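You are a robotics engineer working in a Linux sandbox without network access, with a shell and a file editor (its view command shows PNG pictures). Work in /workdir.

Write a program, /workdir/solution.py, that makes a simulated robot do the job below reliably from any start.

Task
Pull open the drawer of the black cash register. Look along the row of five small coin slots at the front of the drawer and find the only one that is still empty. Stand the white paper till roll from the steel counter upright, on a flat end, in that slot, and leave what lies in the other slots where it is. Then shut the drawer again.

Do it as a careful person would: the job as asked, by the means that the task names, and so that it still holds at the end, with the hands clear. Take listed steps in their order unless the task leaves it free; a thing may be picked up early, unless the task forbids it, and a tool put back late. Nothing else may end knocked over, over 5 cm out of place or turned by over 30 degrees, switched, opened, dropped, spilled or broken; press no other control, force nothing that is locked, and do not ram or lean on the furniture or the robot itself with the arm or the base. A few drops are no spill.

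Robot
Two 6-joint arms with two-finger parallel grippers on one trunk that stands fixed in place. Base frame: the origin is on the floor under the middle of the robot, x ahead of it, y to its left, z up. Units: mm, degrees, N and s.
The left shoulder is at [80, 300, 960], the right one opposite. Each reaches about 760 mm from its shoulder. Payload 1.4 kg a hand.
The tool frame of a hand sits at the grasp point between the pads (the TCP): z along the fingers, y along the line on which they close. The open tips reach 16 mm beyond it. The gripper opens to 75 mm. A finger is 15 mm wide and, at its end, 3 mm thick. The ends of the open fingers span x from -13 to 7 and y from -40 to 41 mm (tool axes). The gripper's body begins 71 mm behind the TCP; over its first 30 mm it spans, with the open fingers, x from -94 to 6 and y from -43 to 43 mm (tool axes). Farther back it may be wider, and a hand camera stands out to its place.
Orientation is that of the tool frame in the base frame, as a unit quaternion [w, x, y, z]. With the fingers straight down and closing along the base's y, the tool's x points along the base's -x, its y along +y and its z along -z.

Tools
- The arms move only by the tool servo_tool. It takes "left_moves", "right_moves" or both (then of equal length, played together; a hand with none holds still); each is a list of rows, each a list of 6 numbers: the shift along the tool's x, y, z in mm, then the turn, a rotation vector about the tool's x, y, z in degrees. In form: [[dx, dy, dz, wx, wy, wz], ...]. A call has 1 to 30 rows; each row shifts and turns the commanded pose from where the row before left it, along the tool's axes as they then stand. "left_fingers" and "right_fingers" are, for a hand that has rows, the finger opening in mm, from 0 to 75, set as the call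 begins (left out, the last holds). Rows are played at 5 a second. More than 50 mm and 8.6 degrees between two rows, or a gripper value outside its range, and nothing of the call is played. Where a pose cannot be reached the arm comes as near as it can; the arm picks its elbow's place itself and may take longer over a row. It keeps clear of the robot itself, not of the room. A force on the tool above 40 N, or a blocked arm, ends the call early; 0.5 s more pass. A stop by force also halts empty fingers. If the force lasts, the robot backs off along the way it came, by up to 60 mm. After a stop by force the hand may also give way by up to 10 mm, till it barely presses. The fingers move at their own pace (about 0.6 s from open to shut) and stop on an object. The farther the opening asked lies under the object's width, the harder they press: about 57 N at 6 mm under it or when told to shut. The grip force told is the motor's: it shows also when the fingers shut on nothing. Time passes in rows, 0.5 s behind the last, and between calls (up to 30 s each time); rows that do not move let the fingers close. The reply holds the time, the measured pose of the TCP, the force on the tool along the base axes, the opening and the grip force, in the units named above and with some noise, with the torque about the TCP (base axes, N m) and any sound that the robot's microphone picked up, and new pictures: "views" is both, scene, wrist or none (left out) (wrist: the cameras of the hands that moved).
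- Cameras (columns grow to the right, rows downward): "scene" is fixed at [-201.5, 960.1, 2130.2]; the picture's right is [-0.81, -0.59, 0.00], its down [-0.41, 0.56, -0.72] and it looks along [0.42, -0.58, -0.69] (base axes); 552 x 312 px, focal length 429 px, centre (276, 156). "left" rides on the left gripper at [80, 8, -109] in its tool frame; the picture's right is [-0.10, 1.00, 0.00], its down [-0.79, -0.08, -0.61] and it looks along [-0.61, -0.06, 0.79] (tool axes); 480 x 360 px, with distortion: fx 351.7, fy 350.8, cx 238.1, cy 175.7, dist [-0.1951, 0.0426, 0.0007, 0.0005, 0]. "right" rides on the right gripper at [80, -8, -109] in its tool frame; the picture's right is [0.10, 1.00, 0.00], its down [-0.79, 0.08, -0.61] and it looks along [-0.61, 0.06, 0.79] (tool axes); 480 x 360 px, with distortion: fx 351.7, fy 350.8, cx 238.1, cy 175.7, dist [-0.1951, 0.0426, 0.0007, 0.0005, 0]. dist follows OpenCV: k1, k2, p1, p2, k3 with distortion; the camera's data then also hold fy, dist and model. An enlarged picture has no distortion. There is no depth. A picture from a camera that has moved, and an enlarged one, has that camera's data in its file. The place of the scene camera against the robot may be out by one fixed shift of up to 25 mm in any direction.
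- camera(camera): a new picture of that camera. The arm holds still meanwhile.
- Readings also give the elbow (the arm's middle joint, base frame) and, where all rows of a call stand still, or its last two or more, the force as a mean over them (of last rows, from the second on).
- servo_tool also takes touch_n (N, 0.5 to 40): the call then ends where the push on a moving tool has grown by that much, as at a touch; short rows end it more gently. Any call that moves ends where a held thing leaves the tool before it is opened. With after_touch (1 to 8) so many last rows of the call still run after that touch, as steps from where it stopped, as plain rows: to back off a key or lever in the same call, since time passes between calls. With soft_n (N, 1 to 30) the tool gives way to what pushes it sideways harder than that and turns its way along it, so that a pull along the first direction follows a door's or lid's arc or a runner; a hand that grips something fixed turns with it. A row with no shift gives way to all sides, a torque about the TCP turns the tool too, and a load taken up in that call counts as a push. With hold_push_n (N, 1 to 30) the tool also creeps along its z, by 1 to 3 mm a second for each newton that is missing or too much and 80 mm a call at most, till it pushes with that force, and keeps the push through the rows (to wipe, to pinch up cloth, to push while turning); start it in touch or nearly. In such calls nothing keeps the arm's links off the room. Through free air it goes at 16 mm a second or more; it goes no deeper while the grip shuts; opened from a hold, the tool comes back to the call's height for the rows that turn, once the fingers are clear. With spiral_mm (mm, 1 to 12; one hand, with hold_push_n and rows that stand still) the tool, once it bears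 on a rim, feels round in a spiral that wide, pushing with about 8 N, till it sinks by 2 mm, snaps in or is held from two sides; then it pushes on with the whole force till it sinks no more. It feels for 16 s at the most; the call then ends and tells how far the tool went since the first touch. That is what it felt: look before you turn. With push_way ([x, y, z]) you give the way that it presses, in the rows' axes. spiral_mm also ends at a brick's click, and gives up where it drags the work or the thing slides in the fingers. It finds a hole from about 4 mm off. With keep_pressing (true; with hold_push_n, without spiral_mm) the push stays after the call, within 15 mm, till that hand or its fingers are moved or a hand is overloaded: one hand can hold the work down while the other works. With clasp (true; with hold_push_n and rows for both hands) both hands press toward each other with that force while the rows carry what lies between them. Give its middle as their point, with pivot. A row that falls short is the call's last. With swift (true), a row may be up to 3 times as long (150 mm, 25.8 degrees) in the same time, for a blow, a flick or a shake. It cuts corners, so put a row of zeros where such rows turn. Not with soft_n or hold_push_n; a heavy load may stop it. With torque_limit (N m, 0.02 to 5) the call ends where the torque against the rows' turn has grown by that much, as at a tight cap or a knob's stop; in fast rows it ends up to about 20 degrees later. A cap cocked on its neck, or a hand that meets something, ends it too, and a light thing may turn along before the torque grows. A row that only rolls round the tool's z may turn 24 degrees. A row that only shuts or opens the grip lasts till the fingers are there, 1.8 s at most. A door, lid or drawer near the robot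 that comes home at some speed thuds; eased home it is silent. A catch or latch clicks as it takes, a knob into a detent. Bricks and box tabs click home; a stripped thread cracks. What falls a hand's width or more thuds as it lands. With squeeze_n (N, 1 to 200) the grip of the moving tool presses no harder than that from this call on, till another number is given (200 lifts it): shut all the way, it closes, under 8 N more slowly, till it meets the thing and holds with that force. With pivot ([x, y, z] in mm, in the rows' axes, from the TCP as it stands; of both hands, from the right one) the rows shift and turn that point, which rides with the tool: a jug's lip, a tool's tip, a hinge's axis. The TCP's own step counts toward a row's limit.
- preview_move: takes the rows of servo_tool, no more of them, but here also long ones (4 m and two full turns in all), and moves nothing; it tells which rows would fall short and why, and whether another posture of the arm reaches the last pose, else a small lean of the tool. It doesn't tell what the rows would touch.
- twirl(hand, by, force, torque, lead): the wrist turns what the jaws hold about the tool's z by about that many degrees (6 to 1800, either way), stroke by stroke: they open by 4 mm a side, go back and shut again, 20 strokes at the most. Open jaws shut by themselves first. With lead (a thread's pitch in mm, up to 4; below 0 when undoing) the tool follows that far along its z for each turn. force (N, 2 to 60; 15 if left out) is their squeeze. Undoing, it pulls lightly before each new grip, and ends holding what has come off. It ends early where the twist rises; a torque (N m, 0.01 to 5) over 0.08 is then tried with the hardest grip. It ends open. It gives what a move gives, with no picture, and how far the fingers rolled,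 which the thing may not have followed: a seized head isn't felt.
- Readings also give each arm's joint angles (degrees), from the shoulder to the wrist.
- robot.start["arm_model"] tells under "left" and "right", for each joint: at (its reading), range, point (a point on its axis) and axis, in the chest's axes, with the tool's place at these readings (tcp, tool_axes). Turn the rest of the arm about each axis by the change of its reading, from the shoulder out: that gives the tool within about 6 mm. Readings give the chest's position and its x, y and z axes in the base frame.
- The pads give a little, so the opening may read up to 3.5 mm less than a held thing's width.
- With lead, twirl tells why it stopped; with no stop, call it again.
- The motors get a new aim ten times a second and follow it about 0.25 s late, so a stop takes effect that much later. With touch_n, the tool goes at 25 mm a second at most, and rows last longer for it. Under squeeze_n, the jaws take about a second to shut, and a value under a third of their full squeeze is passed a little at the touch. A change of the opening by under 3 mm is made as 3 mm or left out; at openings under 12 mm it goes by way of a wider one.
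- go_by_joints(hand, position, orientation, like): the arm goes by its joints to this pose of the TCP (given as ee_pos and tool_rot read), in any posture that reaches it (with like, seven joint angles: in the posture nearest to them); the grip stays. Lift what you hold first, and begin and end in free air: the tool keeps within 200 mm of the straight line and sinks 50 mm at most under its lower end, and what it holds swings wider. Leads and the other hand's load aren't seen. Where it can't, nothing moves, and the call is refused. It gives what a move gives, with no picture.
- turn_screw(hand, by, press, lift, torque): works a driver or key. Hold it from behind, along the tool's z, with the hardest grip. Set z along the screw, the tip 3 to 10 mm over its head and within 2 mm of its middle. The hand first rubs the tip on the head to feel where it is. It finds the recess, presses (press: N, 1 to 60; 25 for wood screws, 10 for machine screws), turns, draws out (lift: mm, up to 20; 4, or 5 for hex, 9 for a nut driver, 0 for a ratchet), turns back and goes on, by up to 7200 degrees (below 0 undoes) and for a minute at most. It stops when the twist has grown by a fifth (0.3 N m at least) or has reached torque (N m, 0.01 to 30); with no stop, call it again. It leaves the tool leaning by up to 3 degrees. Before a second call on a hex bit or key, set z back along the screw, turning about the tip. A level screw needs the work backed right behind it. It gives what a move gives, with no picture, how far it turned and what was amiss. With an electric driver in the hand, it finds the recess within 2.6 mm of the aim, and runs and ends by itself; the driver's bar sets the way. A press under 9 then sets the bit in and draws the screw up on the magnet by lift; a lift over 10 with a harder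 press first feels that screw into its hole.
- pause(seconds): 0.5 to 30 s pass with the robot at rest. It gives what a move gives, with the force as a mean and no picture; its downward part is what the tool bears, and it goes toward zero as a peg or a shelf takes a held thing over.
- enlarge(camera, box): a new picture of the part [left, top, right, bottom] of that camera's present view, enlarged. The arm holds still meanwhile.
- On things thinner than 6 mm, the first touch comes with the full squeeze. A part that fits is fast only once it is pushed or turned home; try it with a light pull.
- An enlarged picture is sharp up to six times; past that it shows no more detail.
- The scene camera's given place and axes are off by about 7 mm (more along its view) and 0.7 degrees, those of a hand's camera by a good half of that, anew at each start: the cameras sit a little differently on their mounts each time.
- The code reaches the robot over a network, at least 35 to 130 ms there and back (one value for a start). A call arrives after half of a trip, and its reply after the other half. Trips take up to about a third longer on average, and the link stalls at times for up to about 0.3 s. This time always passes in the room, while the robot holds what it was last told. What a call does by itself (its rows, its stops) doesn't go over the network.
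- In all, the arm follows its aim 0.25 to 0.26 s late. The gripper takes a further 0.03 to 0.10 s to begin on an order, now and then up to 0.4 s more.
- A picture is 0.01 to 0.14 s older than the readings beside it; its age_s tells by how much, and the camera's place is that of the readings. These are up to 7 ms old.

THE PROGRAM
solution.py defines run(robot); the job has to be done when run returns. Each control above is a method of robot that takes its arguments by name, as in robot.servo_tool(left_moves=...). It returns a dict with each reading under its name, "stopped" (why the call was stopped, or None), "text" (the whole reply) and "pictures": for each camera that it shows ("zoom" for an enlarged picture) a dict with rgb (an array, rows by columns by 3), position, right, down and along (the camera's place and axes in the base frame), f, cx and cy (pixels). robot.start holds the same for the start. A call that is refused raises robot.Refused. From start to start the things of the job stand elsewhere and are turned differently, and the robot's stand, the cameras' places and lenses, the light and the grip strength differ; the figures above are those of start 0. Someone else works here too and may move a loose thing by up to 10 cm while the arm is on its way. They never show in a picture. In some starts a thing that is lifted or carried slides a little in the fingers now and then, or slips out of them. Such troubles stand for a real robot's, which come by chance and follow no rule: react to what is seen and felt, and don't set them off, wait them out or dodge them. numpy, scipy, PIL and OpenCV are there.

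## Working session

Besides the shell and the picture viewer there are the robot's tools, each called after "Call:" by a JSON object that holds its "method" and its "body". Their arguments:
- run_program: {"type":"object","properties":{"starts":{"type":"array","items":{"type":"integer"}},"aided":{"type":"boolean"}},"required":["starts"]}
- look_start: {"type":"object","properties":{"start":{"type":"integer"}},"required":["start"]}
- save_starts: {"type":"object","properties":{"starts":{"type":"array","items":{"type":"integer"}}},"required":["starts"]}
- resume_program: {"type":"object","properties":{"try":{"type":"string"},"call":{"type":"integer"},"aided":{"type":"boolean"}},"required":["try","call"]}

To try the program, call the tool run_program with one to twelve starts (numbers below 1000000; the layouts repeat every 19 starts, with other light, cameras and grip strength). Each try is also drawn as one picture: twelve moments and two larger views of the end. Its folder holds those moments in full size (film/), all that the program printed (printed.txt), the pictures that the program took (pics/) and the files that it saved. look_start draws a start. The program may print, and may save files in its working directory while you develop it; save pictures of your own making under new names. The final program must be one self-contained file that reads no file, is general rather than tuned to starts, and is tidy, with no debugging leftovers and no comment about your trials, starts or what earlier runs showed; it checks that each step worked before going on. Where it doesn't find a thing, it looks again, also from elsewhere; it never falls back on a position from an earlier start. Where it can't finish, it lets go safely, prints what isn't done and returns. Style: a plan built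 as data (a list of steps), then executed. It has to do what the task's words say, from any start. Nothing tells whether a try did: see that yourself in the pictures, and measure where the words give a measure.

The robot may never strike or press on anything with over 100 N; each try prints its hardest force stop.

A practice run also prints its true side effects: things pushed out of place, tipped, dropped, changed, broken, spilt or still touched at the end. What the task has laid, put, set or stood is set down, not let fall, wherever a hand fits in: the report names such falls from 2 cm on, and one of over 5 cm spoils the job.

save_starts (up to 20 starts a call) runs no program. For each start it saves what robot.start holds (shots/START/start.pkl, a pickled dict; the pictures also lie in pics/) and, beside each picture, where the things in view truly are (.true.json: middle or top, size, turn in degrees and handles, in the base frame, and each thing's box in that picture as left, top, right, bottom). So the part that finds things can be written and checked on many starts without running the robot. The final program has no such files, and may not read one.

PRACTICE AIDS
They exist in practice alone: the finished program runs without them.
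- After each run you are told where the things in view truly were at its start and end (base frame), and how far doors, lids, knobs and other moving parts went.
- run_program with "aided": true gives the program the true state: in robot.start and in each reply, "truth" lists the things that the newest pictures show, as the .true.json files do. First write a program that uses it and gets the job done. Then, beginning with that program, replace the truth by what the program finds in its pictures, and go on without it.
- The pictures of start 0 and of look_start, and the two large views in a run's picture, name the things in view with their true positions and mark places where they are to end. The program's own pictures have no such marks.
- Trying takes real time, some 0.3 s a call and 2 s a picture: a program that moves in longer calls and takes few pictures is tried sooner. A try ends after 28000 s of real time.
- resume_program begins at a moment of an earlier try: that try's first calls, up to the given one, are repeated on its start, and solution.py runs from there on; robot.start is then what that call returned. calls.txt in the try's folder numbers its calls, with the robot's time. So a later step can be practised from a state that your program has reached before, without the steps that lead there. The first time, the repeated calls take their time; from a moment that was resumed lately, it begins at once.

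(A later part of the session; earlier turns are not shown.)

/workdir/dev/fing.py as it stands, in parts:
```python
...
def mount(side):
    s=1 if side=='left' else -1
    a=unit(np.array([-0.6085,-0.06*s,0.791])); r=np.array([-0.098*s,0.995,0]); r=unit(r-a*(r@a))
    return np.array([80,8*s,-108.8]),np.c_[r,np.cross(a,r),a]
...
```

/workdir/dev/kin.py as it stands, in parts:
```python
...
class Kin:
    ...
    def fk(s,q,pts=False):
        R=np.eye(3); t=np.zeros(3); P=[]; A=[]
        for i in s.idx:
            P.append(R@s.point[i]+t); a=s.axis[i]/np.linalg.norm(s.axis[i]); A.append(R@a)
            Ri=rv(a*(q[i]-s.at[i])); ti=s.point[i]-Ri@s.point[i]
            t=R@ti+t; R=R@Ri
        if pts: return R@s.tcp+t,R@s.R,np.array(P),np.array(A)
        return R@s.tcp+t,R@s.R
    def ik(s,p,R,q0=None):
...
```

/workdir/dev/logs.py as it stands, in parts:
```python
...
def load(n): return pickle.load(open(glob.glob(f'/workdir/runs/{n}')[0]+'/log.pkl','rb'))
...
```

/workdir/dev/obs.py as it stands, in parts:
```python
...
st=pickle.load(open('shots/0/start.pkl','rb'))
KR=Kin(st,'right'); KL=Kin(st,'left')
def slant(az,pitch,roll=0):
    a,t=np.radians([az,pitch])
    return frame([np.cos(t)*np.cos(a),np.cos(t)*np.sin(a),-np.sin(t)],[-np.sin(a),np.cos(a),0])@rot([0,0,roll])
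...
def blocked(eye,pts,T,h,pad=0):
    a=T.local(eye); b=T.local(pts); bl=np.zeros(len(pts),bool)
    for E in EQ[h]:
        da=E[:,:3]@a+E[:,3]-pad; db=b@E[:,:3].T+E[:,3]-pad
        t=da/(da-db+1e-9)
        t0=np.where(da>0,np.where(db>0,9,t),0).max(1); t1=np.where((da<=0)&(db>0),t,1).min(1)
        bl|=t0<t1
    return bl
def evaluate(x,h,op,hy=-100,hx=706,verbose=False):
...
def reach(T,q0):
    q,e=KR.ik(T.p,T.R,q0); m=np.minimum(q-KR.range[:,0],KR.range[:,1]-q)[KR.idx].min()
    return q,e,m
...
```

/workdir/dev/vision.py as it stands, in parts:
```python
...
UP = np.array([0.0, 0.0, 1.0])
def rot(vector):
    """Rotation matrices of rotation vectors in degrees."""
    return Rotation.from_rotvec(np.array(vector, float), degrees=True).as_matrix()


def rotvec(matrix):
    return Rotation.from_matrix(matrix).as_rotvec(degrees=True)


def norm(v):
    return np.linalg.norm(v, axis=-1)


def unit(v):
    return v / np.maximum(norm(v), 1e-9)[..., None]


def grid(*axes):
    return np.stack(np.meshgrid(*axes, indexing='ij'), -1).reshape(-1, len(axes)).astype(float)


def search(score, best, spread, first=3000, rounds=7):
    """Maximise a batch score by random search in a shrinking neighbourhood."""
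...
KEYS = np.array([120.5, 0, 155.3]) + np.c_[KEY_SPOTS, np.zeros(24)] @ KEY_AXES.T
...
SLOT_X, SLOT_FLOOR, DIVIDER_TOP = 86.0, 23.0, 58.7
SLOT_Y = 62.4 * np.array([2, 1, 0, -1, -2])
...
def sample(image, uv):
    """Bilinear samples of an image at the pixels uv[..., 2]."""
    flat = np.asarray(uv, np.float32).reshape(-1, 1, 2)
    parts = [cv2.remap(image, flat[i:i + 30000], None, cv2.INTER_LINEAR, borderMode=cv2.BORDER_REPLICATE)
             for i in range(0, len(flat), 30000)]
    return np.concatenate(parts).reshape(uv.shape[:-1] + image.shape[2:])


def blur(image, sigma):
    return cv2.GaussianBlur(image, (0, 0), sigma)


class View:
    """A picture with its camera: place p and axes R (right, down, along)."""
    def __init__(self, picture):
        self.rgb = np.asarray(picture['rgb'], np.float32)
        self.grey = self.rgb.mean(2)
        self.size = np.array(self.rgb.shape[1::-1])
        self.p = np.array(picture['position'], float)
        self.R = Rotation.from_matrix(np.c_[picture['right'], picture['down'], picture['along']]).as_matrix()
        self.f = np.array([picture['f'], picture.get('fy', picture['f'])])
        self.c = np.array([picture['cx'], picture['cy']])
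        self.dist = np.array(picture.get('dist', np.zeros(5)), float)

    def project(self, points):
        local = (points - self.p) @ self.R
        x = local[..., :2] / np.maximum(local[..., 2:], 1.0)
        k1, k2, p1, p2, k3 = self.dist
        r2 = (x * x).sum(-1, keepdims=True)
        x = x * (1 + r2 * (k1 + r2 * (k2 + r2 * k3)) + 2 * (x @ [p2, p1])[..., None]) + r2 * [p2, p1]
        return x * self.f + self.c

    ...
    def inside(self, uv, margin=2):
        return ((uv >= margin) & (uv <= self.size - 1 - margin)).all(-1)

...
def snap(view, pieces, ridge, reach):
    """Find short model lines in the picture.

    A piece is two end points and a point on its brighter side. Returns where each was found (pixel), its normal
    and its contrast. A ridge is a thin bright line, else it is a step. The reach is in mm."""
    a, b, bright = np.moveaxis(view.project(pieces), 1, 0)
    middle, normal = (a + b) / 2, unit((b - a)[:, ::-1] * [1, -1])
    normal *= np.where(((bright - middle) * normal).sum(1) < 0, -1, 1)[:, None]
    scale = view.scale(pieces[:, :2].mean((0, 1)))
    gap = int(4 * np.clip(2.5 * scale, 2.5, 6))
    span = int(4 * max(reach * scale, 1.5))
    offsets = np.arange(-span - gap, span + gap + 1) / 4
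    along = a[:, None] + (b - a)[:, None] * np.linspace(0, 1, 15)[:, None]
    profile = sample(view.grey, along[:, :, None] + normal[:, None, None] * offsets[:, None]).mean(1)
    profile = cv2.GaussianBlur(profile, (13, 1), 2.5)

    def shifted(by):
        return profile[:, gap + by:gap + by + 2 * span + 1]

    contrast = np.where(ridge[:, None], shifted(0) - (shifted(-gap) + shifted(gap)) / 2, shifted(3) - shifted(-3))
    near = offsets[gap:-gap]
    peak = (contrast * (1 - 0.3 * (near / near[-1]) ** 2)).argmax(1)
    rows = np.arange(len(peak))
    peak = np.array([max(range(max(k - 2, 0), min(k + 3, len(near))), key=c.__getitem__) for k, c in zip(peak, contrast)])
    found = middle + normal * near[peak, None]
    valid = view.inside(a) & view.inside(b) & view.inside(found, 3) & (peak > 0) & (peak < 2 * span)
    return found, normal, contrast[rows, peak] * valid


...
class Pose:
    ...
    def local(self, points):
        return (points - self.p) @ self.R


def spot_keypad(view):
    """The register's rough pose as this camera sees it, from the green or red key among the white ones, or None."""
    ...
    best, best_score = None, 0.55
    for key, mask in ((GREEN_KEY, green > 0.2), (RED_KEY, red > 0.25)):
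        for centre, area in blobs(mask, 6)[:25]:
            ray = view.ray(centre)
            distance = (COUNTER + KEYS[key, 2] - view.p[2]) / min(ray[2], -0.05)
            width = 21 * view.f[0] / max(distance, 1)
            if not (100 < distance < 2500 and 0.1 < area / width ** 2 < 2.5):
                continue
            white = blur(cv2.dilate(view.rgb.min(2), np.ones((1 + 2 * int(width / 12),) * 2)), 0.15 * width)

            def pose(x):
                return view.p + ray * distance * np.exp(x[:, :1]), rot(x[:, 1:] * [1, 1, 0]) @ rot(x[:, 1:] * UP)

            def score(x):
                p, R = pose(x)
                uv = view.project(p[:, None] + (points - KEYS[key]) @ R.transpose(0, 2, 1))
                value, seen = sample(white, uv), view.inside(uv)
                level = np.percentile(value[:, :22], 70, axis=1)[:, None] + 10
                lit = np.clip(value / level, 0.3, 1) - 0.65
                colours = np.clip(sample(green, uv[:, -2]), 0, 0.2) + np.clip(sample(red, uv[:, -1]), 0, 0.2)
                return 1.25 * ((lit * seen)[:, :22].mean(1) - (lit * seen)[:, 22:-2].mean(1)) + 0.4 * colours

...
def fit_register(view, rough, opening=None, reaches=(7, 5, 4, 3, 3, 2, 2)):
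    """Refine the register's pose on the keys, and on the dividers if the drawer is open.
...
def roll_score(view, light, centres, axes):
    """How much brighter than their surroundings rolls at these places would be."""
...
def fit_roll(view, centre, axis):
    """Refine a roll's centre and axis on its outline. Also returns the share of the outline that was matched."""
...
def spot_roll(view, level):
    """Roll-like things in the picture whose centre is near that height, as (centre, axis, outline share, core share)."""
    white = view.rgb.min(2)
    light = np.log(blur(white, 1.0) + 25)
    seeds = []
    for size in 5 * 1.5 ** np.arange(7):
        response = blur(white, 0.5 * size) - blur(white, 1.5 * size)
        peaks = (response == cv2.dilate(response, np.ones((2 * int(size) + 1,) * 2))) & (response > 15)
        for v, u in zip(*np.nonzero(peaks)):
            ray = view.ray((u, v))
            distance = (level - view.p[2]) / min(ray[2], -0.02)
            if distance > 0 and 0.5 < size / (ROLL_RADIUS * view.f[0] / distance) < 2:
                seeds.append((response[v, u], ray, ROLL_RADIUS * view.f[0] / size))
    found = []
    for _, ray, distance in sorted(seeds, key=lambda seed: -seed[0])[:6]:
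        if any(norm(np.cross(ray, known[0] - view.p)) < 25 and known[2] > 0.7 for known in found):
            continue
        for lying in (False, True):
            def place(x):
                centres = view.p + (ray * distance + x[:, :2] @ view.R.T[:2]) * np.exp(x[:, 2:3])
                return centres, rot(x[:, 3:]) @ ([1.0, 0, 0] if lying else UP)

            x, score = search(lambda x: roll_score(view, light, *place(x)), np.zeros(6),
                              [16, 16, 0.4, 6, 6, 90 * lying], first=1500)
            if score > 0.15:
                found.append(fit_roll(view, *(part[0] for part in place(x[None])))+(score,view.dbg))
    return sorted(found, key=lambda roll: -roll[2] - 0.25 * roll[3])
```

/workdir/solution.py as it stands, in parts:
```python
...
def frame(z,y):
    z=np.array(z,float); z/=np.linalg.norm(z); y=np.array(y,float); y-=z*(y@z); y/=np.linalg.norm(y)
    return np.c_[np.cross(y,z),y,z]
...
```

```bash
cd /workdir; cat > dev/obs2.py <<'E'
from obs import *
rng=np.random.default_rng(int(sys.argv[1]))
LAY=[(656,-50,260),(656,-150,260),(756,-50,285),(756,-150,285),(706,-100,285)]
def f(x,verbose=False):
    s,T=evaluate(x,0,280,verbose=verbose)
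    eye=T(mount('right')[0])-[706+86-280,-100+62.4,900]
    s-=max(0,-eye[0]-130)/60
    return s
def margins(x):
    out=[]
    for hx,hy,op in LAY:
        q,e,m=reach(Pose(np.array([hx+86-op,hy+62.4,900])+x[:3],slant(*x[3:])),[-16,18,0,61,74,26,79]); out.append((q,m-e*3))
    return out
for x in ([-46,-205,314,62,23,140.],[-102,-213,322,46,16,136.]):
    x=np.array(x); s=f(x)-max(0,12-min(m for q,m in margins(x)))/10
    for it in range(500):
        y=x+rng.normal(0,1,6)*[20,20,20,5,5,8]*0.997**it; s2=f(y)
        if s2>s:
            s2-=max(0,12-min(m for q,m in margins(y)))/10
            if s2>s: x,s=y,s2
    print(round(s,2),end=' '); f(x,True); print('   ',[q.round().tolist() for q,m in margins(x)])
E
python3 dev/obs2.py 0 > tmp/o0 & python3 dev/obs2.py 1 > tmp/o1; wait; cat tmp/o0 tmp/o1 | sed 's/\.0//g'
python3 - <<'E'
import sys; sys.path.insert(0,'dev')
from obs import *
print('left place reach: margin of elbow (deg) at hover z=1060 / 970')
for sl in [(482,-88),(507,-88),(557,-38),(557,-88),(507,-38),(557,12),(482,12)]:
    az=np.degrees(np.arctan2(sl[1]-300,sl[0]-60)); o=[]
    for pt in(55,50,45,42):
        for z in(1060,970):
            q,e=KL.ik(np.array([*sl,z]),slant(max(az,-40),pt),[35,50,0,30,60,90,0]); o.append(f'{q[3]:.0f}'+('!' if e>1 else ''))
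        o.append('|')
    print(sl,round(az),' '.join(o))
for sl in [(666,126),(642,190),(640,258),(467,249),(700,150),(420,250)]:
    az=np.degrees(np.arctan2(sl[1]-300,sl[0]-60)); o=[]
    for pt in(55,50,45,42):
        for z in(1030,950):
            q,e=KL.ik(np.array([*sl,z]),slant(max(az,-40),pt),[35,50,0,30,60,90,0]); o.append(f'{q[3]:.0f}'+('!' if e>1 else ''))
        o.append('|')
    print(sl,round(az),' '.join(o))
print('right pull')
for pt in (10,15):
  for az in (0,-10):
    for x,y in [(760,-50),(760,0),(770,-150),(400,-150),(380,-150),(400,-110),(370,-110),(370,-60),(370,0)]:
        q,e=KR.ik(np.array([x,y,960]),slant(az,pt,90),[20,30,0,100,-20,110,95]); print(f'{(x,y)}:{q[1]:.0f},{q[3]:.0f},{q[4]:.0f},{q[5]:.0f},{q[6]:.0f}'+('!' if e>1 else ''),end=' ')
    print(' <',pt,az)
E
```

```text
5.98 [ -45. -172.  323.   52.   28.  137.] h 0 keys 1 floor 1 div 0.79 roll [0.69, 0.66] d [-0.34, -0.47, 0.82] dist 406 el 57 clear 117
    [[-1, -1, 0, 82, 51, 45, 105], [-19, 8, 0, 68, 73, 34, 83], [-1, 16, 0, 62, 54, 46, 105], [-16, 26, 0, 45, 74, 36, 88], [-10, 7, 0, 71, 60, 39, 96]]
67 [ -32. -207.  328.   53.   22.  138.] h 0 keys 1 floor 1 div 0.82 roll [0.72, 0.62] d [-0.3, -0.56, 0.78] dist 424 el 53 clear 148
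    [[-8, 0, 0, 84, 45, 36, 104], [-25, 14, 0, 64, 74, 25, 78], [-7, 17, 0, 65, 46, 37, 106], [-20, 32, 0, 39, 73, 27, 87], [-16, 10, 0, 71, 56, 30, 95]]
5.84 [ -35. -178.  295.   56.   22.  138.] h 0 keys 1 floor 0.8 div 0.82 roll [0.75, 0.69] d [-0.33, -0.55, 0.77] dist 386 el 52 clear 112
    [[-4, -1, 0, 93, 37, 37, 105], [-21, 10, 0, 78, 64, 25, 79], [-3, 16, 0, 74, 38, 37, 105], [-17, 26, 0, 57, 62, 27, 86], [-12, 8, 0, 82, 47, 31, 95]]
66 [ -36. -206.  319.   54.   22.  139.] h 0 keys 1 floor 1 div 0.82 roll [0.75, 0.56] d [-0.31, -0.56, 0.77] dist 419 el 52 clear 145
    [[-8, -0, 0, 86, 45, 35, 103], [-25, 14, 0, 66, 75, 25, 76], [-7, 17, 0, 67, 46, 36, 105], [-21, 31, 0, 43, 73, 27, 85], [-16, 10, 0, 73, 56, 30, 93]]
left place reach: margin of elbow (deg) at hover z=1060 / 970
(482, -88) -43 14! 35 | 14! 53 | 28 65 | 43 71 |
(507, -88) -41 14! 14! | 14! 40 | 14! 56 | 23 63 |
(557, -38) -34 14! 14! | 14! 30 | 14! 50 | 14! 58 |
(557, -88) -38 14! 14! | 14! 14! | 14! 14 | 14! 38 |
(507, -38) -37 14! 46 | 14! 60 | 41 71 | 51 76 |
(557, 12) -30 14! 33 | 14! 52 | 26 65 | 42 71 |
(482, 12) -34 38 71 | 54 80 | 66 88 | 72 93 |
(666, 126) -16 14! 14! | 14! 14! | 14! 33 | 14! 46 |
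(642, 190) -11 14! 16 | 14! 47 | 30 61 | 44 67 |
(640, 258) -4 14! 36 | 14! 54 | 41 66 | 51 72 |
(467, 249) -7 88 106 | 96 112 | 102 118 | 106 122 |
(700, 150) -13 14! 14! | 14! 14! | 14! 14! | 14! 14! |
(420, 250) -8 99 117 | 105 122 | 111 128 | 115 131 |
right pull
(760, -50):65,55,-19,111,94 (760, 0):73,39,-11,115,95 (770, -150):60,65,-25,101,92 (400, -150):-2,167,-63,121,96 (380, -150):-7,170,-61,124,97 (400, -110):2,161,-61,129,98 (370, -110):-3,166,-59,134,100 (370, -60):4,157,-55,142,103 (370, 0):12,145,-48,149,107  < 10 0
(760, -50):67,50,-15,123,97 (760, 0):78,27,-3,128,98 (770, -150):60,64,-23,114,94 (400, -150):-1,163,-58,137,101 (380, -150):-5,167,-56,141,102 (400, -110):4,157,-54,144,104 (370, -110):-1,161,-50,150,107 (370, -60):6,151,-42,156,113 (370, 0):15,138,-33,161,118!  < 10 -10
(760, -50):65,50,-9,110,96 (760, 0):74,31,1,114,97 (770, -150):59,61,-15,101,93 (400, -150):-9,164,-47,119,99 (380, -150):-14,167,-45,122,100 (400, -110):-4,159,-46,128,102 (370, -110):-10,163,-42,132,104 (370, -60):-1,154,-39,140,109 (370, 0):8,142,-32,147,114  < 15 0
(760, -50):67,45,-4,122,100 (760, 0):83,14,12,126,101! (770, -150):59,60,-14,113,97 (400, -150):-7,160,-41,136,106 (380, -150):-12,163,-38,139,108 (400, -110):-1,154,-37,142,110 (370, -110):-7,157,-32,147,115 (370, -60):2,149,-29,152,118! (370, 0):12,138,-29,156,118!  < 15 -10
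```

```bash
cd /workdir; python3 - <<'E'
s=open('dev/vision.py').read()
s=s.replace("self.grey = self.rgb.mean(2)","self.white = self.rgb.min(2)").replace("view.grey","view.white").replace("view.rgb.min(2)","view.white")
s=s.replace("""                return 1.25 * ((lit * seen)[:, :22].mean(1) - (lit * seen)[:, 22:-2].mean(1)) + 0.4 * colours""",
"""                keys, rest = ((lit * seen)[:, part].sum(1) / np.maximum(seen[:, part].sum(1), 16)
                              for part in (slice(22), slice(22, -2)))
                return 1.25 * (keys - rest) + 0.4 * colours""")
s=s.replace("    return sorted(found, key=lambda roll: -roll[2] - 0.25 * roll[3])","    return sorted((f for f in found if abs(f[0][2]-level)<70 and f[2]>0.55), key=lambda roll: -roll[4])")
s+='''

# ---------------------------------------------------------------- seeing the fingers and the slots

FINGER_EDGES = np.array([[[6.6, 40.05, 11], [6.6, 43.64, -10]], [[6.6, 46.55, -18], [6.6, 58.18, -46]],
                         [[-14.7, 37.5, 8], [-39.2, 37.5, -30]]])


def camera_offset(view, tool):
    """How far the hand's camera sits from its given place (tool axes), from the outlines of the open fingers."""
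    edges = tool(np.r_[FINGER_EDGES, FINGER_EDGES * [1, -1, 1]])
    points = edges[:, :1] + (edges[:, 1:] - edges[:, :1]) * np.linspace(0, 1, 14)[:, None]
    light = blur(np.log(view.rgb + 12), 1.0)
    slope = np.stack([cv2.Sobel(light, -1, 1, 0), cv2.Sobel(light, -1, 0, 1)], -1) / 8
    strengths = [np.float32(np.sqrt(norm(slope @ [v, -u])) - np.sqrt(norm(slope @ [u, v])))
                 for u, v in unit(np.diff(view.project(edges), axis=1)[:, 0])]

    def score(offsets):
        uv = view.project(points - (offsets @ tool.R.T)[:, None, None])
        return np.mean([sample(strength, uv[:, k]).mean(1) for k, strength in enumerate(strengths)], 0)

    return search(score, np.zeros(3), [13, 13, 13], first=12000)


def slot_contents(view, drawer):
    """For each coin slot, the area (square mm) of what is coloured or bright in it."""
    spots = grid(np.arange(-48, 44, 2), np.arange(-27, 28, 2), [0])
    colours = np.array([sample(blur(view.rgb, 1.0), view.project(drawer(spots + [SLOT_X, y, SLOT_FLOOR + 7])))
                        for y in SLOT_Y])
    black = np.median(colours.reshape(-1, 3), 0)
    return 4 * (norm(colours - black) > 0.6 * black.mean() + 20).sum(1)
'''
open('dev/vision.py','w').write(s)
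E
cat > dev/arm.py <<'E'


# ---------------------------------------------------------------- the arms

class Trouble(Exception):
    """A step did not work."""


def slant(heading, pitch, roll=0.0):
    """Tool axes for fingers that point along a heading, pitched down, closing level, then rolled (degrees)."""
    return rot([0, 0, heading]) @ rot([0, 90 + pitch, 0]) @ rot([0, 0, roll])


class Chain:
    """Kinematics of an arm, in the base frame."""

    def __init__(self, start, side):
        model = {name: np.array(value) for name, value in start['arm_model'][side].items()}
        chest = Pose(start['chest position'], np.transpose(start['chest axes']))
        self.used = norm(model['axis']) > 0.5
        self.at, self.range = model['at'][self.used], model['range'][self.used]
        self.axis, self.point = unit(model['axis'][self.used]) @ chest.R.T, chest(model['point'][self.used])
        self.tool = Pose(chest(model['tcp']), chest.R @ Rotation.from_matrix(model['tool_axes'].T).as_matrix())

    def forward(self, q):
        p, R = self.tool.p, self.tool.R
        for turn, point in zip(rot(self.axis * (q - self.at)[:, None])[::-1], self.point[::-1]):
            p, R = point + turn @ (p - point), turn @ R
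        return Pose(p, R)

    def inverse(self, pose, guess):
        """Joint angles for a pose, clear of the joints' ends and of the stretched elbow, or None."""
        low, high = self.range[:, 0] + [3, 3, 24, 3, 3, 1], self.range[:, 1] - [3, 3, 2, 3, 3, 1]

        def misses(q):
            got = self.forward(q)
            return np.r_[got.p - pose.p, 3 * rotvec(got.R @ pose.R.T)]

        for q in (guess, self.at):
            result = least_squares(misses, np.clip(q, low + 1, high - 1), bounds=(low, high), max_nfev=40)
            if norm(result.fun) < 0.5:
                return result.x
        return None


class Arm:
    """One arm. Its methods take and give true poses: the readings, corrected by what the cameras last showed."""

    def __init__(self, robot, side):
        self.robot, self.side, self.reply = robot, side, robot.start
        self.chain = Chain(robot.start, side)
        self.aim = self.read
        self.shift, self.turn, self.camera_offset = np.zeros(3), np.eye(3), np.zeros(3)

    def reading(self, name):
        return np.array(self.reply[f'{self.side}_{name}'], float)

    @property
    def read(self):
        return Pose(self.reading('ee_pos'), Rotation.from_quat(np.roll(self.reading('tool_rot'), -1)).as_matrix())

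    @property
    def pose(self):
        return Pose(self.read.p + self.shift, self.turn @ self.read.R)

    @property
    def joints(self):
        return self.reading('joint angles')[self.chain.used]

    def as_read(self, pose):
        return Pose(pose.p - self.shift, self.turn.T @ pose.R)

    def reaches(self, pose):
        return self.chain.inverse(self.as_read(pose), self.joints) is not None

    def correct(self, seen, known):
        """Something that was taken to lie at `seen` lies at `known`: the hand is off by as much."""
        self.shift = known(seen.local(self.pose.p)) - self.read.p
        self.turn = known.R @ seen.R.T @ self.turn

    def play(self, poses, fingers=None, **options):
        """Run through commanded poses. Returns why the call was stopped, or None."""
        for first in range(0, len(poses), 30):
            path = [self.aim] + poses[first:first + 30]
            rows = [np.r_[a.local(b.p), rotvec(a.R.T @ b.R)].tolist() for a, b in zip(path, path[1:])]
            orders = {f'{self.side}_moves': rows, **({} if fingers is None else {f'{self.side}_fingers': fingers})}
            self.reply = self.robot.servo_tool(**orders, **options)
            stopped = self.reply['stopped'] or ('out of reach' if 'out of reach' in self.reply['text'] else None)
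            self.aim = self.read if stopped or 'soft_n' in options else path[-1]
            if stopped:
                return stopped
        return None

    def line(self, goal, step):
        turn = rotvec(goal.R @ self.aim.R.T)
        count = int(max(norm(goal.p - self.aim.p) / step, norm(turn) / min(step / 4, 7))) + 1
        return [Pose(self.aim.p + t * (goal.p - self.aim.p), rot(t * turn) @ self.aim.R)
                for t in np.arange(1, count + 1) / count]

    def move(self, pose, step=30, **options):
        """Go straight to a pose."""
        return self.play(self.line(self.as_read(pose), step), **options)

    def nudge(self, shift, step=20, **options):
        """Go on from the commanded pose by a shift."""
        return self.play(self.line(Pose(self.aim.p + shift, self.aim.R), step), **options)

    def settle(self, pose, within=1.2):
        """Take out what the soft joints have left over."""
        for _ in range(4):
            shift, turn = pose.p - self.pose.p, self.as_read(pose).R @ self.read.R.T
            if norm(shift) < within:
                break
            stopped = self.play(self.line(Pose(self.aim.p + 0.8 * shift, rot(0.6 * rotvec(turn)) @ self.aim.R), 10))
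            if stopped:
                return stopped
        return None

    def swing(self, pose, **options):
        """Go to a pose along a straight line of the joints."""
        goal = self.as_read(pose)
        start, end = self.joints, self.chain.inverse(goal, self.joints)
        if end is None:
            raise Trouble(f'the {self.side} hand cannot reach {pose.p.round()}')
        path, last = [], self.aim
        for t in np.linspace(0, 1, 200)[1:]:
            next_ = self.chain.forward(start + t * (end - start))
            if norm(next_.p - last.p) > 32 or norm(rotvec(next_.R @ last.R.T)) > 6:
                path.append(last := next_)
        return self.play(path + [goal], **options)

    def grip(self, opening, **options):
        self.play([self.aim] * 4, fingers=opening, **options)
        return float(self.reading('opening'))

    def view(self, picture):
        view = View(picture)
        view.p = self.pose(self.read.local(view.p) + self.camera_offset)
        view.R = self.turn @ view.R
        return view

    def look(self):
        self.robot.pause(seconds=0.5)
        self.reply = self.robot.camera(camera=self.side)
        return self.view(self.reply['pictures'][self.side])

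    def look_closer(self, view, points):
        return self.view(enlarge(self.robot, self.side, view, points))


def enlarge(robot, camera, view, points):
    """An enlarged picture of the part of a view that holds these points."""
    uv = view.project(points)
    low = np.clip(uv.min(0) - 8, 0, view.size - 30)
    high = np.clip(uv.max(0) + 8, low + 30, view.size)
    return robot.enlarge(camera=camera, box=[int(v) for v in np.r_[low, high]])['pictures']['zoom']
E
cat > dev/wrap.py <<'E'


import pickle as _pickle
np.set_printoptions(precision=1, suppress=True, linewidth=200)
_LOG = []


def note(tag, **kw):
    _LOG.append(('note', tag, kw))


class _Spy:
    def __init__(self, robot):
        self._r, self.start, self.Refused = robot, robot.start, robot.Refused
        _LOG.append(('start', {}, robot.start))

    def __getattr__(self, name):
        def call(**kw):
            r = getattr(self._r, name)(**kw)
            _LOG.append((name, kw, r))
            return r
        return call


_run = run


def run(robot):
    try:
        _run(_Spy(robot))
    finally:
        _pickle.dump(_LOG, open('log.pkl', 'wb'))
E
cat > dev/job1.py <<'E'


def must(stopped):
    if stopped: raise Trouble(stopped)
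def level(pose):
    return Pose(pose.p, rot([0,0,np.degrees(np.arctan2(pose.R[1,0],pose.R[0,0]))]))
def sight_register(A, opening=None):
    v=A.look(); P=spot_keypad(v)
    if P is None: return None
    P,_,m,_=fit_register(v,P)
    if opening is None:
        z=A.look_closer(v,P(KEYS.mean(0)+1.35*(KEYS-KEYS.mean(0))))
        P,_,m,_=fit_register(z,P); note('keypad',m=m,p=P.p,R=P.R)
        return P
    P,o,m,d=fit_register(v,P,opening,(10,8,5,3,3,2)); note('drawer',m=m,d=d,o=o,p=P.p,R=P.R)
    return P,o,v
def flatten(A,p,az,pitch):
    for t in np.arange(pitch,25,-1.5):
        if A.reaches(Pose(p,slant(az,t))): return t
    raise Trouble('reach')
def heading(A,p):
    d=p-A.chain.point[0]; return np.clip(np.degrees(np.arctan2(d[1],d[0])),-40,40)
def sight_roll(L):
    v=L.look(); F=spot_roll(v,925)
    if not F: raise Trouble('no roll')
    c,a=F[0][:2]; note('roll',c=c,a=a,m=F[0][2:5],pose=(L.pose.p,L.pose.R))
    T=rot(np.degrees(np.cross(a,UP))); c2=L.pose.p+T@(c-L.pose.p); c2[2]=925
    L.correct(Pose(c,np.eye(3)),Pose(c2,T)); note('left bias',s=L.shift,r=rotvec(L.turn))
    return c2
def run(robot):
    L,R=Arm(robot,'left'),Arm(robot,'right')
    for A in(L,R):
        A.camera_offset,s=camera_offset(View(robot.start['pictures'][A.side]),A.read); note('mount',o=A.camera_offset,s=s)
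        must(A.nudge([0,0,160],40))
    must(L.move(Pose([380,300,1130],slant(-8,67))))
    must(R.swing(Pose([470,-160,1230],slant(0,55,85))))
    P=sight_register(R); reg=level(P); reg.p[2]=900; reg.R=np.eye(3)
    R.correct(P,reg); note('right bias',s=R.shift,r=rotvec(R.turn),reg=reg.p)
    gy=np.clip(-100-reg.p[1],-40,40); G=reg.R@slant(0,13,88)
    must(R.swing(Pose(reg([-130,gy+40,200]),G),fingers=54))
    P=sight_register(R); R.correct(P,reg); note('right bias',s=R.shift,r=rotvec(R.turn))
    T=Pose(reg([-45,gy,60]),G); must(R.move(T)); must(R.settle(T))
    R.look()
    note('touch',st=R.nudge(reg.R@[60,0,0],5,touch_n=7),p=reg.local(R.pose.p),r=rotvec(R.pose.R@G.T))
    must(R.nudge(reg.R@[-3,0,0]))
    note('grip',o=R.grip(0),p=reg.local(R.pose.p)); p0=R.pose.p
    for pull in range(285,150,-10):
        if R.reaches(Pose(p0-reg.R[:,0]*pull,R.pose.R)): break
    must(R.nudge(-reg.R[:,0]*pull,15)); opening=(p0-R.pose.p)@reg.R[:,0]
    note('pulled',pull=pull,d=R.pose.p-p0)
    R.grip(54); must(R.nudge(reg.R@[-30,0,0])); must(R.move(Pose(R.pose.p+[30,0,130],R.pose.R)))
    slot=reg([SLOT_X-opening,62.4,0])
    must(R.swing(Pose(slot+[-36,-206,322],slant(53,22,138)),fingers=0))
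    P,opening,v=sight_register(R,opening)
    cont=slot_contents(v,Pose(P([-opening,0,0]),P.R)); R.correct(P,reg); note('right bias',s=R.shift,r=rotvec(R.turn),cont=cont)
    slot=reg([SLOT_X-2-opening,SLOT_Y[cont.argmin()],SLOT_FLOOR+25])
    c=sight_roll(L); az=heading(L,c); pitch=44
    for back,up in((100,55),(50,25),(2,0)):
        g=c+[0,0,24]; pitch=flatten(L,g,az,pitch)
        T=Pose(g+rot([0,0,az])@[-back,0,up],slant(az,pitch)); must(L.move(T,30 if back>90 else 12)); must(L.settle(T))
        c=sight_roll(L)
    note('pregrasp',rel=rot([0,0,-az])@(L.pose.p-c))
    note('grasp',o=L.grip(0))
    must(L.nudge([0,0,30],10))
    v=L.look(); c,a,m,_=fit_roll(v,c+[0,0,30],UP); hc,ha=L.pose.local(c),a@L.pose.R; note('held',c=hc,a=ha*57.3,m=m)
    def hold(c,az):
        Q=slant(az,pitch); Q=rot(np.degrees(np.cross(Q@ha,UP)))@Q
        for t in np.arange(0,20,1.5):
            Q2=rot(-t*slant(az,0)[:,1])@Q; T=Pose(c-Q2@hc,Q2)
            if L.reaches(T): note('lean',t=t); return T
        raise Trouble('reach')
    must(L.move(hold(np.r_[(c[:2]+[min(c[0],slot[0]),c[1]])/2,1025],az),20))
    az=heading(L,slot)
    def observe():
        v=R.look(); c,a=L.pose(hc),L.pose.R@ha
        light=np.log(blur(v.white,1)+25)
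        x,s=search(lambda x:roll_score(v,light,c+x[:,:3],rot(x[:,3:])@a),np.zeros(6),[35,35,35,4,4,0])
        c1=c+x[:3]; z=R.look_closer(v,c1+grid(*[[-35,35]]*3))
        c1,a1,m,_=fit_roll(z,c1,a); note('observed',c=c1-slot,d=c1-c,a=a1*57.3,m=m,s=s,slot=slot)
        L.correct(Pose(c,np.eye(3)),Pose(c1,rot(np.degrees(np.cross(a,a1)))))
        return c1
    for up in(77,50,42):
        T=hold(slot+[0,0,up],az); must(L.move(T,20)); must(L.settle(T)); observe()
    must(L.settle(hold(slot+[0,0,42],az)))
    note('down',st=L.nudge([0,0,-50],4,touch_n=6)); observe()
    L.grip(58); must(L.nudge([0,0,25],8)); must(L.nudge(-60*L.pose.R[:,2],fingers=75))
    must(L.move(Pose([380,300,1130],slant(-8,67))))
    P,opening,v=sight_register(R,opening)
    must(R.swing(Pose(reg([-opening-10,gy,190]),G)))
    R.shift,R.turn=BI
E
python3 - <<'E'
s=open('/workdir/dev/job1.py').read()
s=s.replace("    note('pulled'","    BI=R.shift,R.turn\n    note('pulled'")
s=s.replace("    must(R.swing(Pose(reg([-opening-10,gy,190]),G)))\n    R.shift,R.turn=BI\n","""    R.shift,R.turn=BI
    must(R.swing(Pose(reg([-opening-10,gy,190]),G)))
    T=Pose(reg([-opening-32,gy,63]),G); must(R.move(Pose(T.p+[0,0,50],G))); must(R.move(T,15)); R.settle(T)
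    must(R.nudge(reg.R@[opening,0,0],12))
    note('shut',st=R.nudge(reg.R@[35,0,0],3,touch_n=14),p=reg.local(R.pose.p))
    must(R.nudge(reg.R@[-90,0,0])); must(R.nudge([0,0,100]))
""")
open('/workdir/dev/job1.py','w').write(s)
E
cat > dev/notes.py <<'E'
import sys,pickle,glob,numpy as np
np.set_printoptions(precision=1,suppress=True,linewidth=200)
def fmt(v):
    if isinstance(v,(float,np.floating)): return f'{v:.2f}'
    if isinstance(v,tuple): return '('+','.join(fmt(x) for x in v)+')'
    return str(v)
def dump(d,calls=False,only=None):
    L=pickle.load(open(d+'/log.pkl','rb')); n=0; truth={}
    for k,a,b in L:
        if k=='note':
            if only is None or a in only: print(f'  [{n}]',a,' '.join(f'{x}={fmt(y)}' for x,y in b.items() if x not in('R','pose')), (truth if a in('observed','pulled','held') else ''))
        elif k!='start':
            n+=1
            for t in b.get('truth') or []:
                if 'roll' in t['name']: truth['roll']=(t['centre'],t['tilt'])
                if 'drawer' in t['name']: truth['dr']=t['now']
            if k=='servo_tool' and(calls or b['stopped']):
                s='left' if 'left_moves' in a else 'right'
                print(n,s,len(a[s+'_moves']),b['time_s'],b[s+'_ee_pos'],b[s+'_contact_force'],b[s+'_opening'],np.round(b[s+'_joint angles']).astype(int).tolist(),b['stopped'])
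if __name__=='__main__':
    only=[a[2:].split(',') for a in sys.argv if a.startswith('-o')]
    for p in sys.argv[1:]:
        if p[0]!='-':
            for d in sorted(glob.glob('/workdir/runs/'+p)): print('==',d[14:]); dump(d,'-c' in sys.argv,only[0] if only else None)
E
cat dev/vision.py dev/arm.py dev/job1.py dev/wrap.py > solution.py; python3 - <<'E'
import sys,pickle; sys.path.insert(0,'/workdir'); sys.path.insert(0,'/workdir/dev')
from solution import *
from obs import slant as s2
print(np.abs(slant(20,30,40)-s2(20,30,40)).max())
class R: start=pickle.load(open('/workdir/shots/2/start.pkl','rb'))
A=Arm(R,'right'); print(camera_offset(View(R.start['pictures']['right']),A.read))
for p,o in [([470,-160,1230],(0,55,85)),([576,-60,1100],(0,13,88)),([420,-100,1090],(0,13,88))]:
    print(A.chain.inverse(Pose(p,slant(*o)),A.joints))
P=A.chain.forward(np.array([5,12,58,62,70,109.])); print(P.p,P.R.round(2).tolist())
E
```

```text
2.220446049250313e-16
(array([ 2.5, -0.6,  1.1]), np.float32(0.27516305))
None
[ 29.   14.9 102.  -12.1 118.2  95.1]
[ 38.2 -18.4 136.1 -11.3 127.1  98. ]
[ 504.7 -164.8 1224.5] [[-0.1, 0.74, 0.67], [0.88, -0.24, 0.4], [0.46, 0.63, -0.63]]
```

```bash
cd /workdir; python3 - <<'E'
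s=open('dev/arm.py').read()
s=s.replace("self.shift, self.turn, self.camera_offset = np.zeros(3), np.eye(3), np.zeros(3)","self.shift, self.turn = np.zeros(3), np.eye(3)\n        self.eye = self.read.local(robot.start['pictures'][side]['position'])")
s=s.replace("view.p = self.pose(self.read.local(view.p) + self.camera_offset)","view.p = self.pose(self.eye)")
open('dev/arm.py','w').write(s)
s=open('dev/job1.py').read()
s=s.replace("A.camera_offset,s=camera_offset(View(robot.start['pictures'][A.side]),A.read); note('mount',o=A.camera_offset,s=s)","o,s=camera_offset(View(robot.start['pictures'][A.side]),A.read); A.eye+=o; note('mount',o=o,s=s)")
s=s.replace("Pose([470,-160,1230],slant(0,55,85))","Pose([510,-140,1225],slant(48,38,120))")
open('dev/job1.py','w').write(s)
E
cat dev/vision.py dev/arm.py dev/job1.py dev/wrap.py > solution.py; python3 - <<'E'
import sys,pickle; sys.path.insert(0,'/workdir'); sys.path.insert(0,'/workdir/dev')
from solution import *
class R: start=pickle.load(open('/workdir/shots/2/start.pkl','rb'))
A=Arm(R,'right')
P=A.chain.forward(np.array([5,12,58,62,70,109.])); print(rotvec(slant(54,39).T@P.R))
for p,o in [([510,-140,1225],(48,38,120))]:
    T=Pose(p,slant(*o)); print(A.chain.inverse(T,A.joints))
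    v=View(R.start['pictures']['right']); v.R=T.R@A.read.R.T@v.R; v.p=T(A.eye)
    for h in[(656,-50),(656,-150),(756,-50),(756,-150)]:
        u=v.project(KEYS+[*h,900]); print(u.min(0),u.max(0))
E
```

```text
[ 10.4 -20.6 139.2]
[ 4.1 29.7 30.1 77.6 56.9 89.3]
[282.9  85.7] [338.2 200.7]
[271.3 162.5] [328.9 272.5]
[322.  103.9] [366.5 202. ]
[311.6 169.7] [358.6 263.8]
```

```bash
cd /workdir; cat > dev/obs3.py <<'E'
from obs import *
rng=np.random.default_rng(0)
H=grid(np.linspace(610,800,5),np.linspace(-220,20,5),[900]); C=KEYS[[0,5,18,23]]
def f(q,h):
    p,R=KR.fk(q); T=Pose(p,R); mp,mR=mount('right'); v=View(pc); v.p=T(mp); v.R=R@mR
    P=(H[:,None]+C).reshape(-1,3); ok=(v.inside(v.project(P),20)&~blocked(v.p,P,T,h,6))
    el=np.degrees(np.arcsin(unit(v.p-P)@KEY_AXES[:,2])).mean()
    return ok.mean()-max(0,45-el)/30-max(0,1220-p[2])/100-max(0,p[0]-560)/100-norm(v.p-P).mean()/3000,ok.mean(),el,T
pc={**st['pictures']['right'],'rgb':st['pictures']['right']['rgb']}
for h in(37.5,):
  for j in(0,80):
    lo=np.array([-50,-40,0,40,-75,20,j-25]); hi=np.array([30,60,0,160,75,160,j+25])
    Q=rng.uniform(lo,hi,(800,7)); S=[f(q,h)[0] for q in Q]; q=Q[np.argmax(S)]; s=max(S)
    for it in range(900):
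        q2=np.clip(q+rng.normal(0,10*0.997**it,7),lo,hi); s2=f(q2,h)[0]
        if s2>s: q,s=q2,s2
    _,ok,el,T=f(q,h); z=T.R[:,2]; az=np.degrees(np.arctan2(z[1],z[0])); pt=np.degrees(np.arcsin(-z[2]))
    print(h,q.round(),ok,el,T.p,az,pt,rotvec(slant(az,pt).T@T.R)[2])
E
python3 dev/obs3.py
```

```text
37.5 [ 17.   2.   0.  45.  74. 120. -25.] 0.95 36.73666273805943 [ 401.1 -302.3 1295.9] -17.154611906192688 25.875577846467415 -41.210732867850695
37.5 [-24.   9.   0.  67.  44.  23. 105.] 1.0 45.436428846485576 [ 474.4 -299.2 1296. ] 45.76200361900823 11.450537660457027 133.36370905957637
```

```bash
cd /workdir; sed -i 's/Pose(\[510,-140,1225\],slant(48,38,120))/Pose([474,-295,1290],slant(45,13,131))/' dev/job1.py; cat dev/vision.py dev/arm.py dev/job1.py dev/wrap.py > solution.py
```

```text
(no output)
```

Call:
{"method": "run_program", "body": {"starts": [2], "aided": true}}

```text
start 2: the program crashed; ended at 2 s after 1 calls; force stops 0; side effects: none; picture: runs/010_start2/film.png
truly, at the start (base frame, mm): cash register cash drawer middle [875.0, -100.0, 936.0], slid to 0.0 (shut 0.0, open 300.0); till roll middle [518.0, 290.0, 925.0], turned 67.0 degrees
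truly, at the end (base frame, mm): cash register cash drawer middle [875.0, -100.0, 936.0], slid to 0.0 (shut 0.0, open 300.0); till roll middle [518.0, 290.0, 925.0], turned 67.0 degrees
truly, parts that move: cash register cash drawer slides from 0 (shut) to 300 (open) mm: 0 at the start, 0 to 0 on the way, 0 at the end
Traceback (most recent call last):
  File "solution.py", line 645, in run
    _run(_Spy(robot))
    ~~~~^^^^^^^^^^^^^
  File "solution.py", line 554, in run
    must(A.nudge([0,0,160],40))
    ~~~~^^^^^^^^^^^^^^^^^^^^^^^
  File "solution.py", line 524, in must
    if stopped: raise Trouble(stopped)
                ^^^^^^^^^^^^^^^^^^^^^^
<run_path>.Trouble: out of reach
```

```bash
cd /workdir; python3 dev/notes.py -c 010*; python3 -c "
import pickle
L=pickle.load(open('runs/010_start2/log.pkl','rb'));print(L[-1][2]['text'][:900])"; python3 - <<'E'
import sys,pickle; sys.path.insert(0,'/workdir')
from solution import *
for s in (2,1):
  class R: start=pickle.load(open(f'/workdir/shots/{s}/start.pkl','rb'))
  A=Arm(R,'left'); p=A.read.p
  for dz,dx,pt in [(60,0,90),(100,0,90),(130,0,90),(160,0,80),(160,-20,75),(160,0,70)]: print(p+[dx,0,dz],pt,A.chain.inverse(Pose(p+[dx,0,dz],slant(0,pt)),A.joints))
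E
```

```text
== 010_start2
  [0] mount o=[ 7.6 -2.3  6.8] s=0.25 
1 left 4 1.7 [302.8, 299.6, 1034.1] [-2.9, -0.4, -2.7] 74.9 [0, 4, 0, 88, 88, 90, 0] None
time_s: 1.7
left_ee_pos: [302.8, 299.6, 1034.1]
left_tool_rot: [0.002, 0.005, 1.0, 0.003]
left_contact_force: [-2.9, -0.4, -2.7]
left_ft_torque: [0.0, -0.02, -0.01]
left_opening: 74.9
left_grip_force: 0.1
left_joint angles: [0.3, 4.2, 0.0, 87.9, 87.7, 90.3, -0.3]
left_elbow: [99.1, 300.1, 1222.9]
left hand out of reach, approached as far as the arm can: row 4 (row 4: joint 4 at its end (1 is at the shoulder); short by 12.0 mm and 0.0 degrees)
right_ee_pos: [398.2, -303.0, 884.4]
right_tool_rot: [0.002, 0.0, 1.0, -0.003]
right_contact_force: [-0.1, -0.2, 0.2]
right_ft_torque: [0.04, 0.01, 0.03]
right_opening: 74.9
right_grip_force: 0.2
right_joint angles: [-0.3, 26.8, 0.0, 93.2, 59.7, 90.3, -0.3]
right_elbow: [199.0, -301.0, 1195.9]
left joints allow a turn about the tool's z of: [110.0, -120.0]
chest position: [0.1, -0.0, 959.9]
chest axes: [[1.0, 0.0, 0.0], [0.0, 1.0, 0.0], [0.0, 0.0, 1
[305.8 299.9 945.1] 90 [  0.    4.4 108.   67.6  90.    0. ]
[305.8 299.9 985.1] 90 [ 0.   3.8 99.5 76.7 90.   0. ]
[ 305.8  299.9 1015.1] 90 [ 0.   4.2 92.2 83.6 90.   0. ]
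[ 305.8  299.9 1045.1] 80 [ 0.  -3.5 92.1 81.4 90.   0. ]
[ 285.8  299.9 1045.1] 75 [  0.  -12.3  99.8  77.5  90.    0. ]
[ 305.8  299.9 1045.1] 70 [  0.  -12.7 100.7  72.   90.    0. ]
[397.  299.6 945.9] 90 [ 0.1 24.5 82.5 73.  90.   0.1]
[397.  299.6 985.9] 90 [ 0.1 24.7 73.1 82.2 90.   0.1]
[ 397.   299.6 1015.9] 90 None
[ 397.   299.6 1045.9] 80 [ 0.1 17.4 68.3 84.3 90.   0.1]
[ 377.   299.6 1045.9] 75 [ 0.1  7.5 80.7 76.8 90.   0.1]
[ 397.   299.6 1045.9] 70 [ 0.1  7.1 81.8 71.1 90.   0.1]
```

```bash
cd /workdir; sed -i 's/must(A.nudge(\[0,0,160\],40))/must(A.move(Pose(A.pose.p+[-10,0,160],slant(0,68)),40))/' dev/job1.py; cat dev/vision.py dev/arm.py dev/job1.py dev/wrap.py > solution.py
```

```text
(no output)
```

Call:
{"method": "run_program", "body": {"starts": [2], "aided": true}}

```text
start 2: the program crashed; ended at 5 s after 3 calls; force stops 0; side effects: none; picture: runs/011_start2/film.png
truly, at the start (base frame, mm): cash register cash drawer middle [875.0, -100.0, 936.0], slid to 0.0 (shut 0.0, open 300.0); till roll middle [518.0, 290.0, 925.0], turned 67.0 degrees
truly, at the end (base frame, mm): cash register cash drawer middle [875.0, -100.0, 936.0], slid to 0.0 (shut 0.0, open 300.0); till roll middle [518.0, 290.0, 925.0], turned 67.0 degrees; cash register cash key middle [827.0, -219.0, 1054.0], slid to -0.0 (shut 0.0, open 2.0)
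truly, parts that move: cash register cash drawer slides from 0 (shut) to 300 (open) mm: 0 at the start, 0 to 0 on the way, 0 at the end; cash register cash key slides from 0 (shut) to 2 (open) mm: -0 at the start, -0 to -0 on the way, -0 at the end
Traceback (most recent call last):
  File "solution.py", line 645, in run
    _run(_Spy(robot))
    ~~~~^^^^^^^^^^^^^
  File "solution.py", line 555, in run
    must(L.move(Pose([380,300,1130],slant(-8,67))))
    ~~~~^^^^^^^^^^^^^^^^^^^^^^^^^^^^^^^^^^^^^^^^^^^
  File "solution.py", line 524, in must
    if stopped: raise Trouble(stopped)
                ^^^^^^^^^^^^^^^^^^^^^^
<run_path>.Trouble: out of reach
```

```bash
cd /workdir; python3 dev/notes.py -c 011*
```

```text
== 011_start2
  [0] mount o=[ 7.6 -2.3  6.8] s=0.25 
1 left 5 1.9 [294.8, 299.3, 1042.2] [-2.1, 0.2, -4.7] 74.9 [0, -16, 0, 104, 71, 90, 0] None
  [1] mount o=[ 2.5 -0.6  1.1] s=0.28 
2 right 5 3.9 [389.6, -304.0, 1041.1] [2.1, 1.4, 0.6] 74.9 [-1, 4, 0, 87, 68, 90, 0] None
3 left 4 5.3 [375.6, 299.4, 1125.2] [-4.5, -0.9, -5.5] 74.9 [0, 7, 0, 62, 87, 87, -8] None
```

```bash
cd /workdir; cat > dev/obs4.py <<'E'
from obs import *
rng=np.random.default_rng(0)
H=grid(np.linspace(440,720,6),np.linspace(90,420,6),[925]); C=grid([-22,22],[-22,22],[-22,22])
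def f(q,h):
    p,R=KL.fk(q); T=Pose(p,R); mp,mR=mount('left'); v=View(pc); v.p=T(mp); v.R=R@mR
    P=(H[:,None]+C).reshape(-1,3); ok=(v.inside(v.project(P),15)&~blocked(v.p,P,T,h,4))
    el=np.degrees(np.arcsin(unit(v.p-P)@UP)).mean()
    return ok.mean()-max(0,35-el)/30-max(0,1120-p[2])/100-max(0,p[0]-450)/100-norm(v.p-P).mean()/3000-abs(p[1]-300)/2000,ok.mean(),el,T
pc=st['pictures']['left']
for h in(37.5,):
  for j in(0,-70,70):
    lo=np.array([-20,-50,0,40,-75,20,j-25]); hi=np.array([30,60,0,160,80,160,j+25])
    Q=rng.uniform(lo,hi,(800,7)); S=[f(q,h)[0] for q in Q]; q=Q[np.argmax(S)]; s=max(S)
    for it in range(900):
        q2=np.clip(q+rng.normal(0,10*0.997**it,7),lo,hi); s2=f(q2,h)[0]
        if s2>s: q,s=q2,s2
    _,ok,el,T=f(q,h); z=T.R[:,2]; az=np.degrees(np.arctan2(z[1],z[0])); pt=np.degrees(np.arcsin(-z[2]))
    print(h,q.round(),ok,el,T.p,az,pt,rotvec(slant(az,pt).T@T.R)[2])
E
python3 dev/obs4.py
```

```text
37.5 [  2.  -8.   0.  80.  79.  84. -22.] 0.8402777777777778 35.070122035332176 [ 338.6  289.6 1124.3] -13.639119632428486 60.536455645118856 11.888428197195097
37.5 [ 11. -41.   0.  97.  78. 113. -75.] 0.9965277777777778 36.38862078588235 [ 236.9  372.7 1189.3] 20.221619781641976 40.04087874926988 95.7316669020754
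37.5 [-16. -42.   0. 106.  76.  54.  72.] 0.9652777777777778 35.08719144334074 [ 233.9  213.2 1165.8] -32.850413907938076 38.52354771899314 -107.88021063977203
```

```bash
cd /workdir; sed -i 's/Pose(\[380,300,1130\],slant(-8,67))/Pose([325,295,1130],slant(-12,60,10))/g' dev/job1.py; cat dev/vision.py dev/arm.py dev/job1.py dev/wrap.py > solution.py
```

```text
(no output)
```

Call:
{"method": "run_program", "body": {"starts": [2], "aided": true}}

```text
start 2: the program crashed; ended at 11 s after 6 calls; force stops 0; side effects: none; picture: runs/012_start2/film.png
truly, at the start (base frame, mm): cash register cash drawer middle [875.0, -100.0, 936.0], slid to 0.0 (shut 0.0, open 300.0); till roll middle [518.0, 290.0, 925.0], turned 67.0 degrees
truly, at the end (base frame, mm): cash register cash drawer middle [875.0, -100.0, 936.0], slid to 0.0 (shut 0.0, open 300.0); till roll middle [518.0, 290.0, 925.0], turned 67.0 degrees; cash register cash key middle [827.0, -219.0, 1054.0], slid to -0.0 (shut 0.0, open 2.0)
truly, parts that move: cash register cash drawer slides from 0 (shut) to 300 (open) mm: 0 at the start, 0 to 0 on the way, 0 at the end; cash register cash key slides from 0 (shut) to 2 (open) mm: -0 at the start, -0 to -0 on the way, -0 at the end
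Traceback (most recent call last):
  File "solution.py", line 645, in run
    _run(_Spy(robot))
    ~~~~^^^^^^^^^^^^^
  File "solution.py", line 557, in run
    P=sight_register(R); reg=level(P); reg.p[2]=900; reg.R=np.eye(3)
  File "solution.py", line 528, in sight_register
    v=A.look(); P=spot_keypad(v)
  File "solution.py", line 509, in look
    return self.view(self.reply['pictures'][self.side])
           ~~~~~~~~~^^^^^^^^^^^^^^^^^^^^^^^^^^^^^^^^^^^
  File "solution.py", line 502, in view
    view.p = self.pose(self.eye)
             ^^^^^^^^^
  File "solution.py", line 428, in pose
    return Pose(self.read.p + self.shift, self.turn @ self.read.R)
                ^^^^^^^^^
  File "solution.py", line 424, in read
    return Pose(self.reading('ee_pos'), Rotation.from_quat(np.roll(self.reading('tool_rot'), -1)).as_matrix())
                ~~~~~~~~~~~~^^^^^^^^^^
  File "solution.py", line 420, in reading
    return np.array(self.reply[f'{self.side}_{name}'], float)
                    ~~~~~~~~~~^^^^^^^^^^^^^^^^^^^^^^^
KeyError: 'right_ee_pos'
```

```bash
cd /workdir; python3 dev/notes.py -c 012*
```

```text
== 012_start2
  [0] mount o=[ 7.6 -2.3  6.8] s=0.25 
1 left 5 1.9 [294.8, 299.3, 1042.2] [-2.1, 0.2, -4.7] 74.9 [0, -16, 0, 104, 71, 90, 0] None
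  [1] mount o=[ 2.5 -0.6  1.1] s=0.28 
2 right 5 3.9 [389.6, -304.0, 1041.1] [2.1, 1.4, 0.6] 74.9 [-1, 4, 0, 87, 68, 90, 0] None
3 left 4 5.3 [324.2, 296.1, 1128.6] [-3.3, -0.8, -5.7] 74.9 [1, -11, 0, 81, 80, 85, -19] None
4 right 19 9.9 [473.6, -293.2, 1289.8] [1.2, -0.6, 2.8] 74.9 [-23, 9, 0, 67, 46, 26, 101] None
```

```bash
cd /workdir; python3 - <<'E'
s=open('dev/arm.py').read()
s=s.replace("""        self.robot.pause(seconds=0.5)
        self.reply = self.robot.camera(camera=self.side)
""","""        self.play([self.aim], views='wrist')
""")
open('dev/arm.py','w').write(s)
E
cat dev/vision.py dev/arm.py dev/job1.py dev/wrap.py > solution.py
```

```text
(no output)
```

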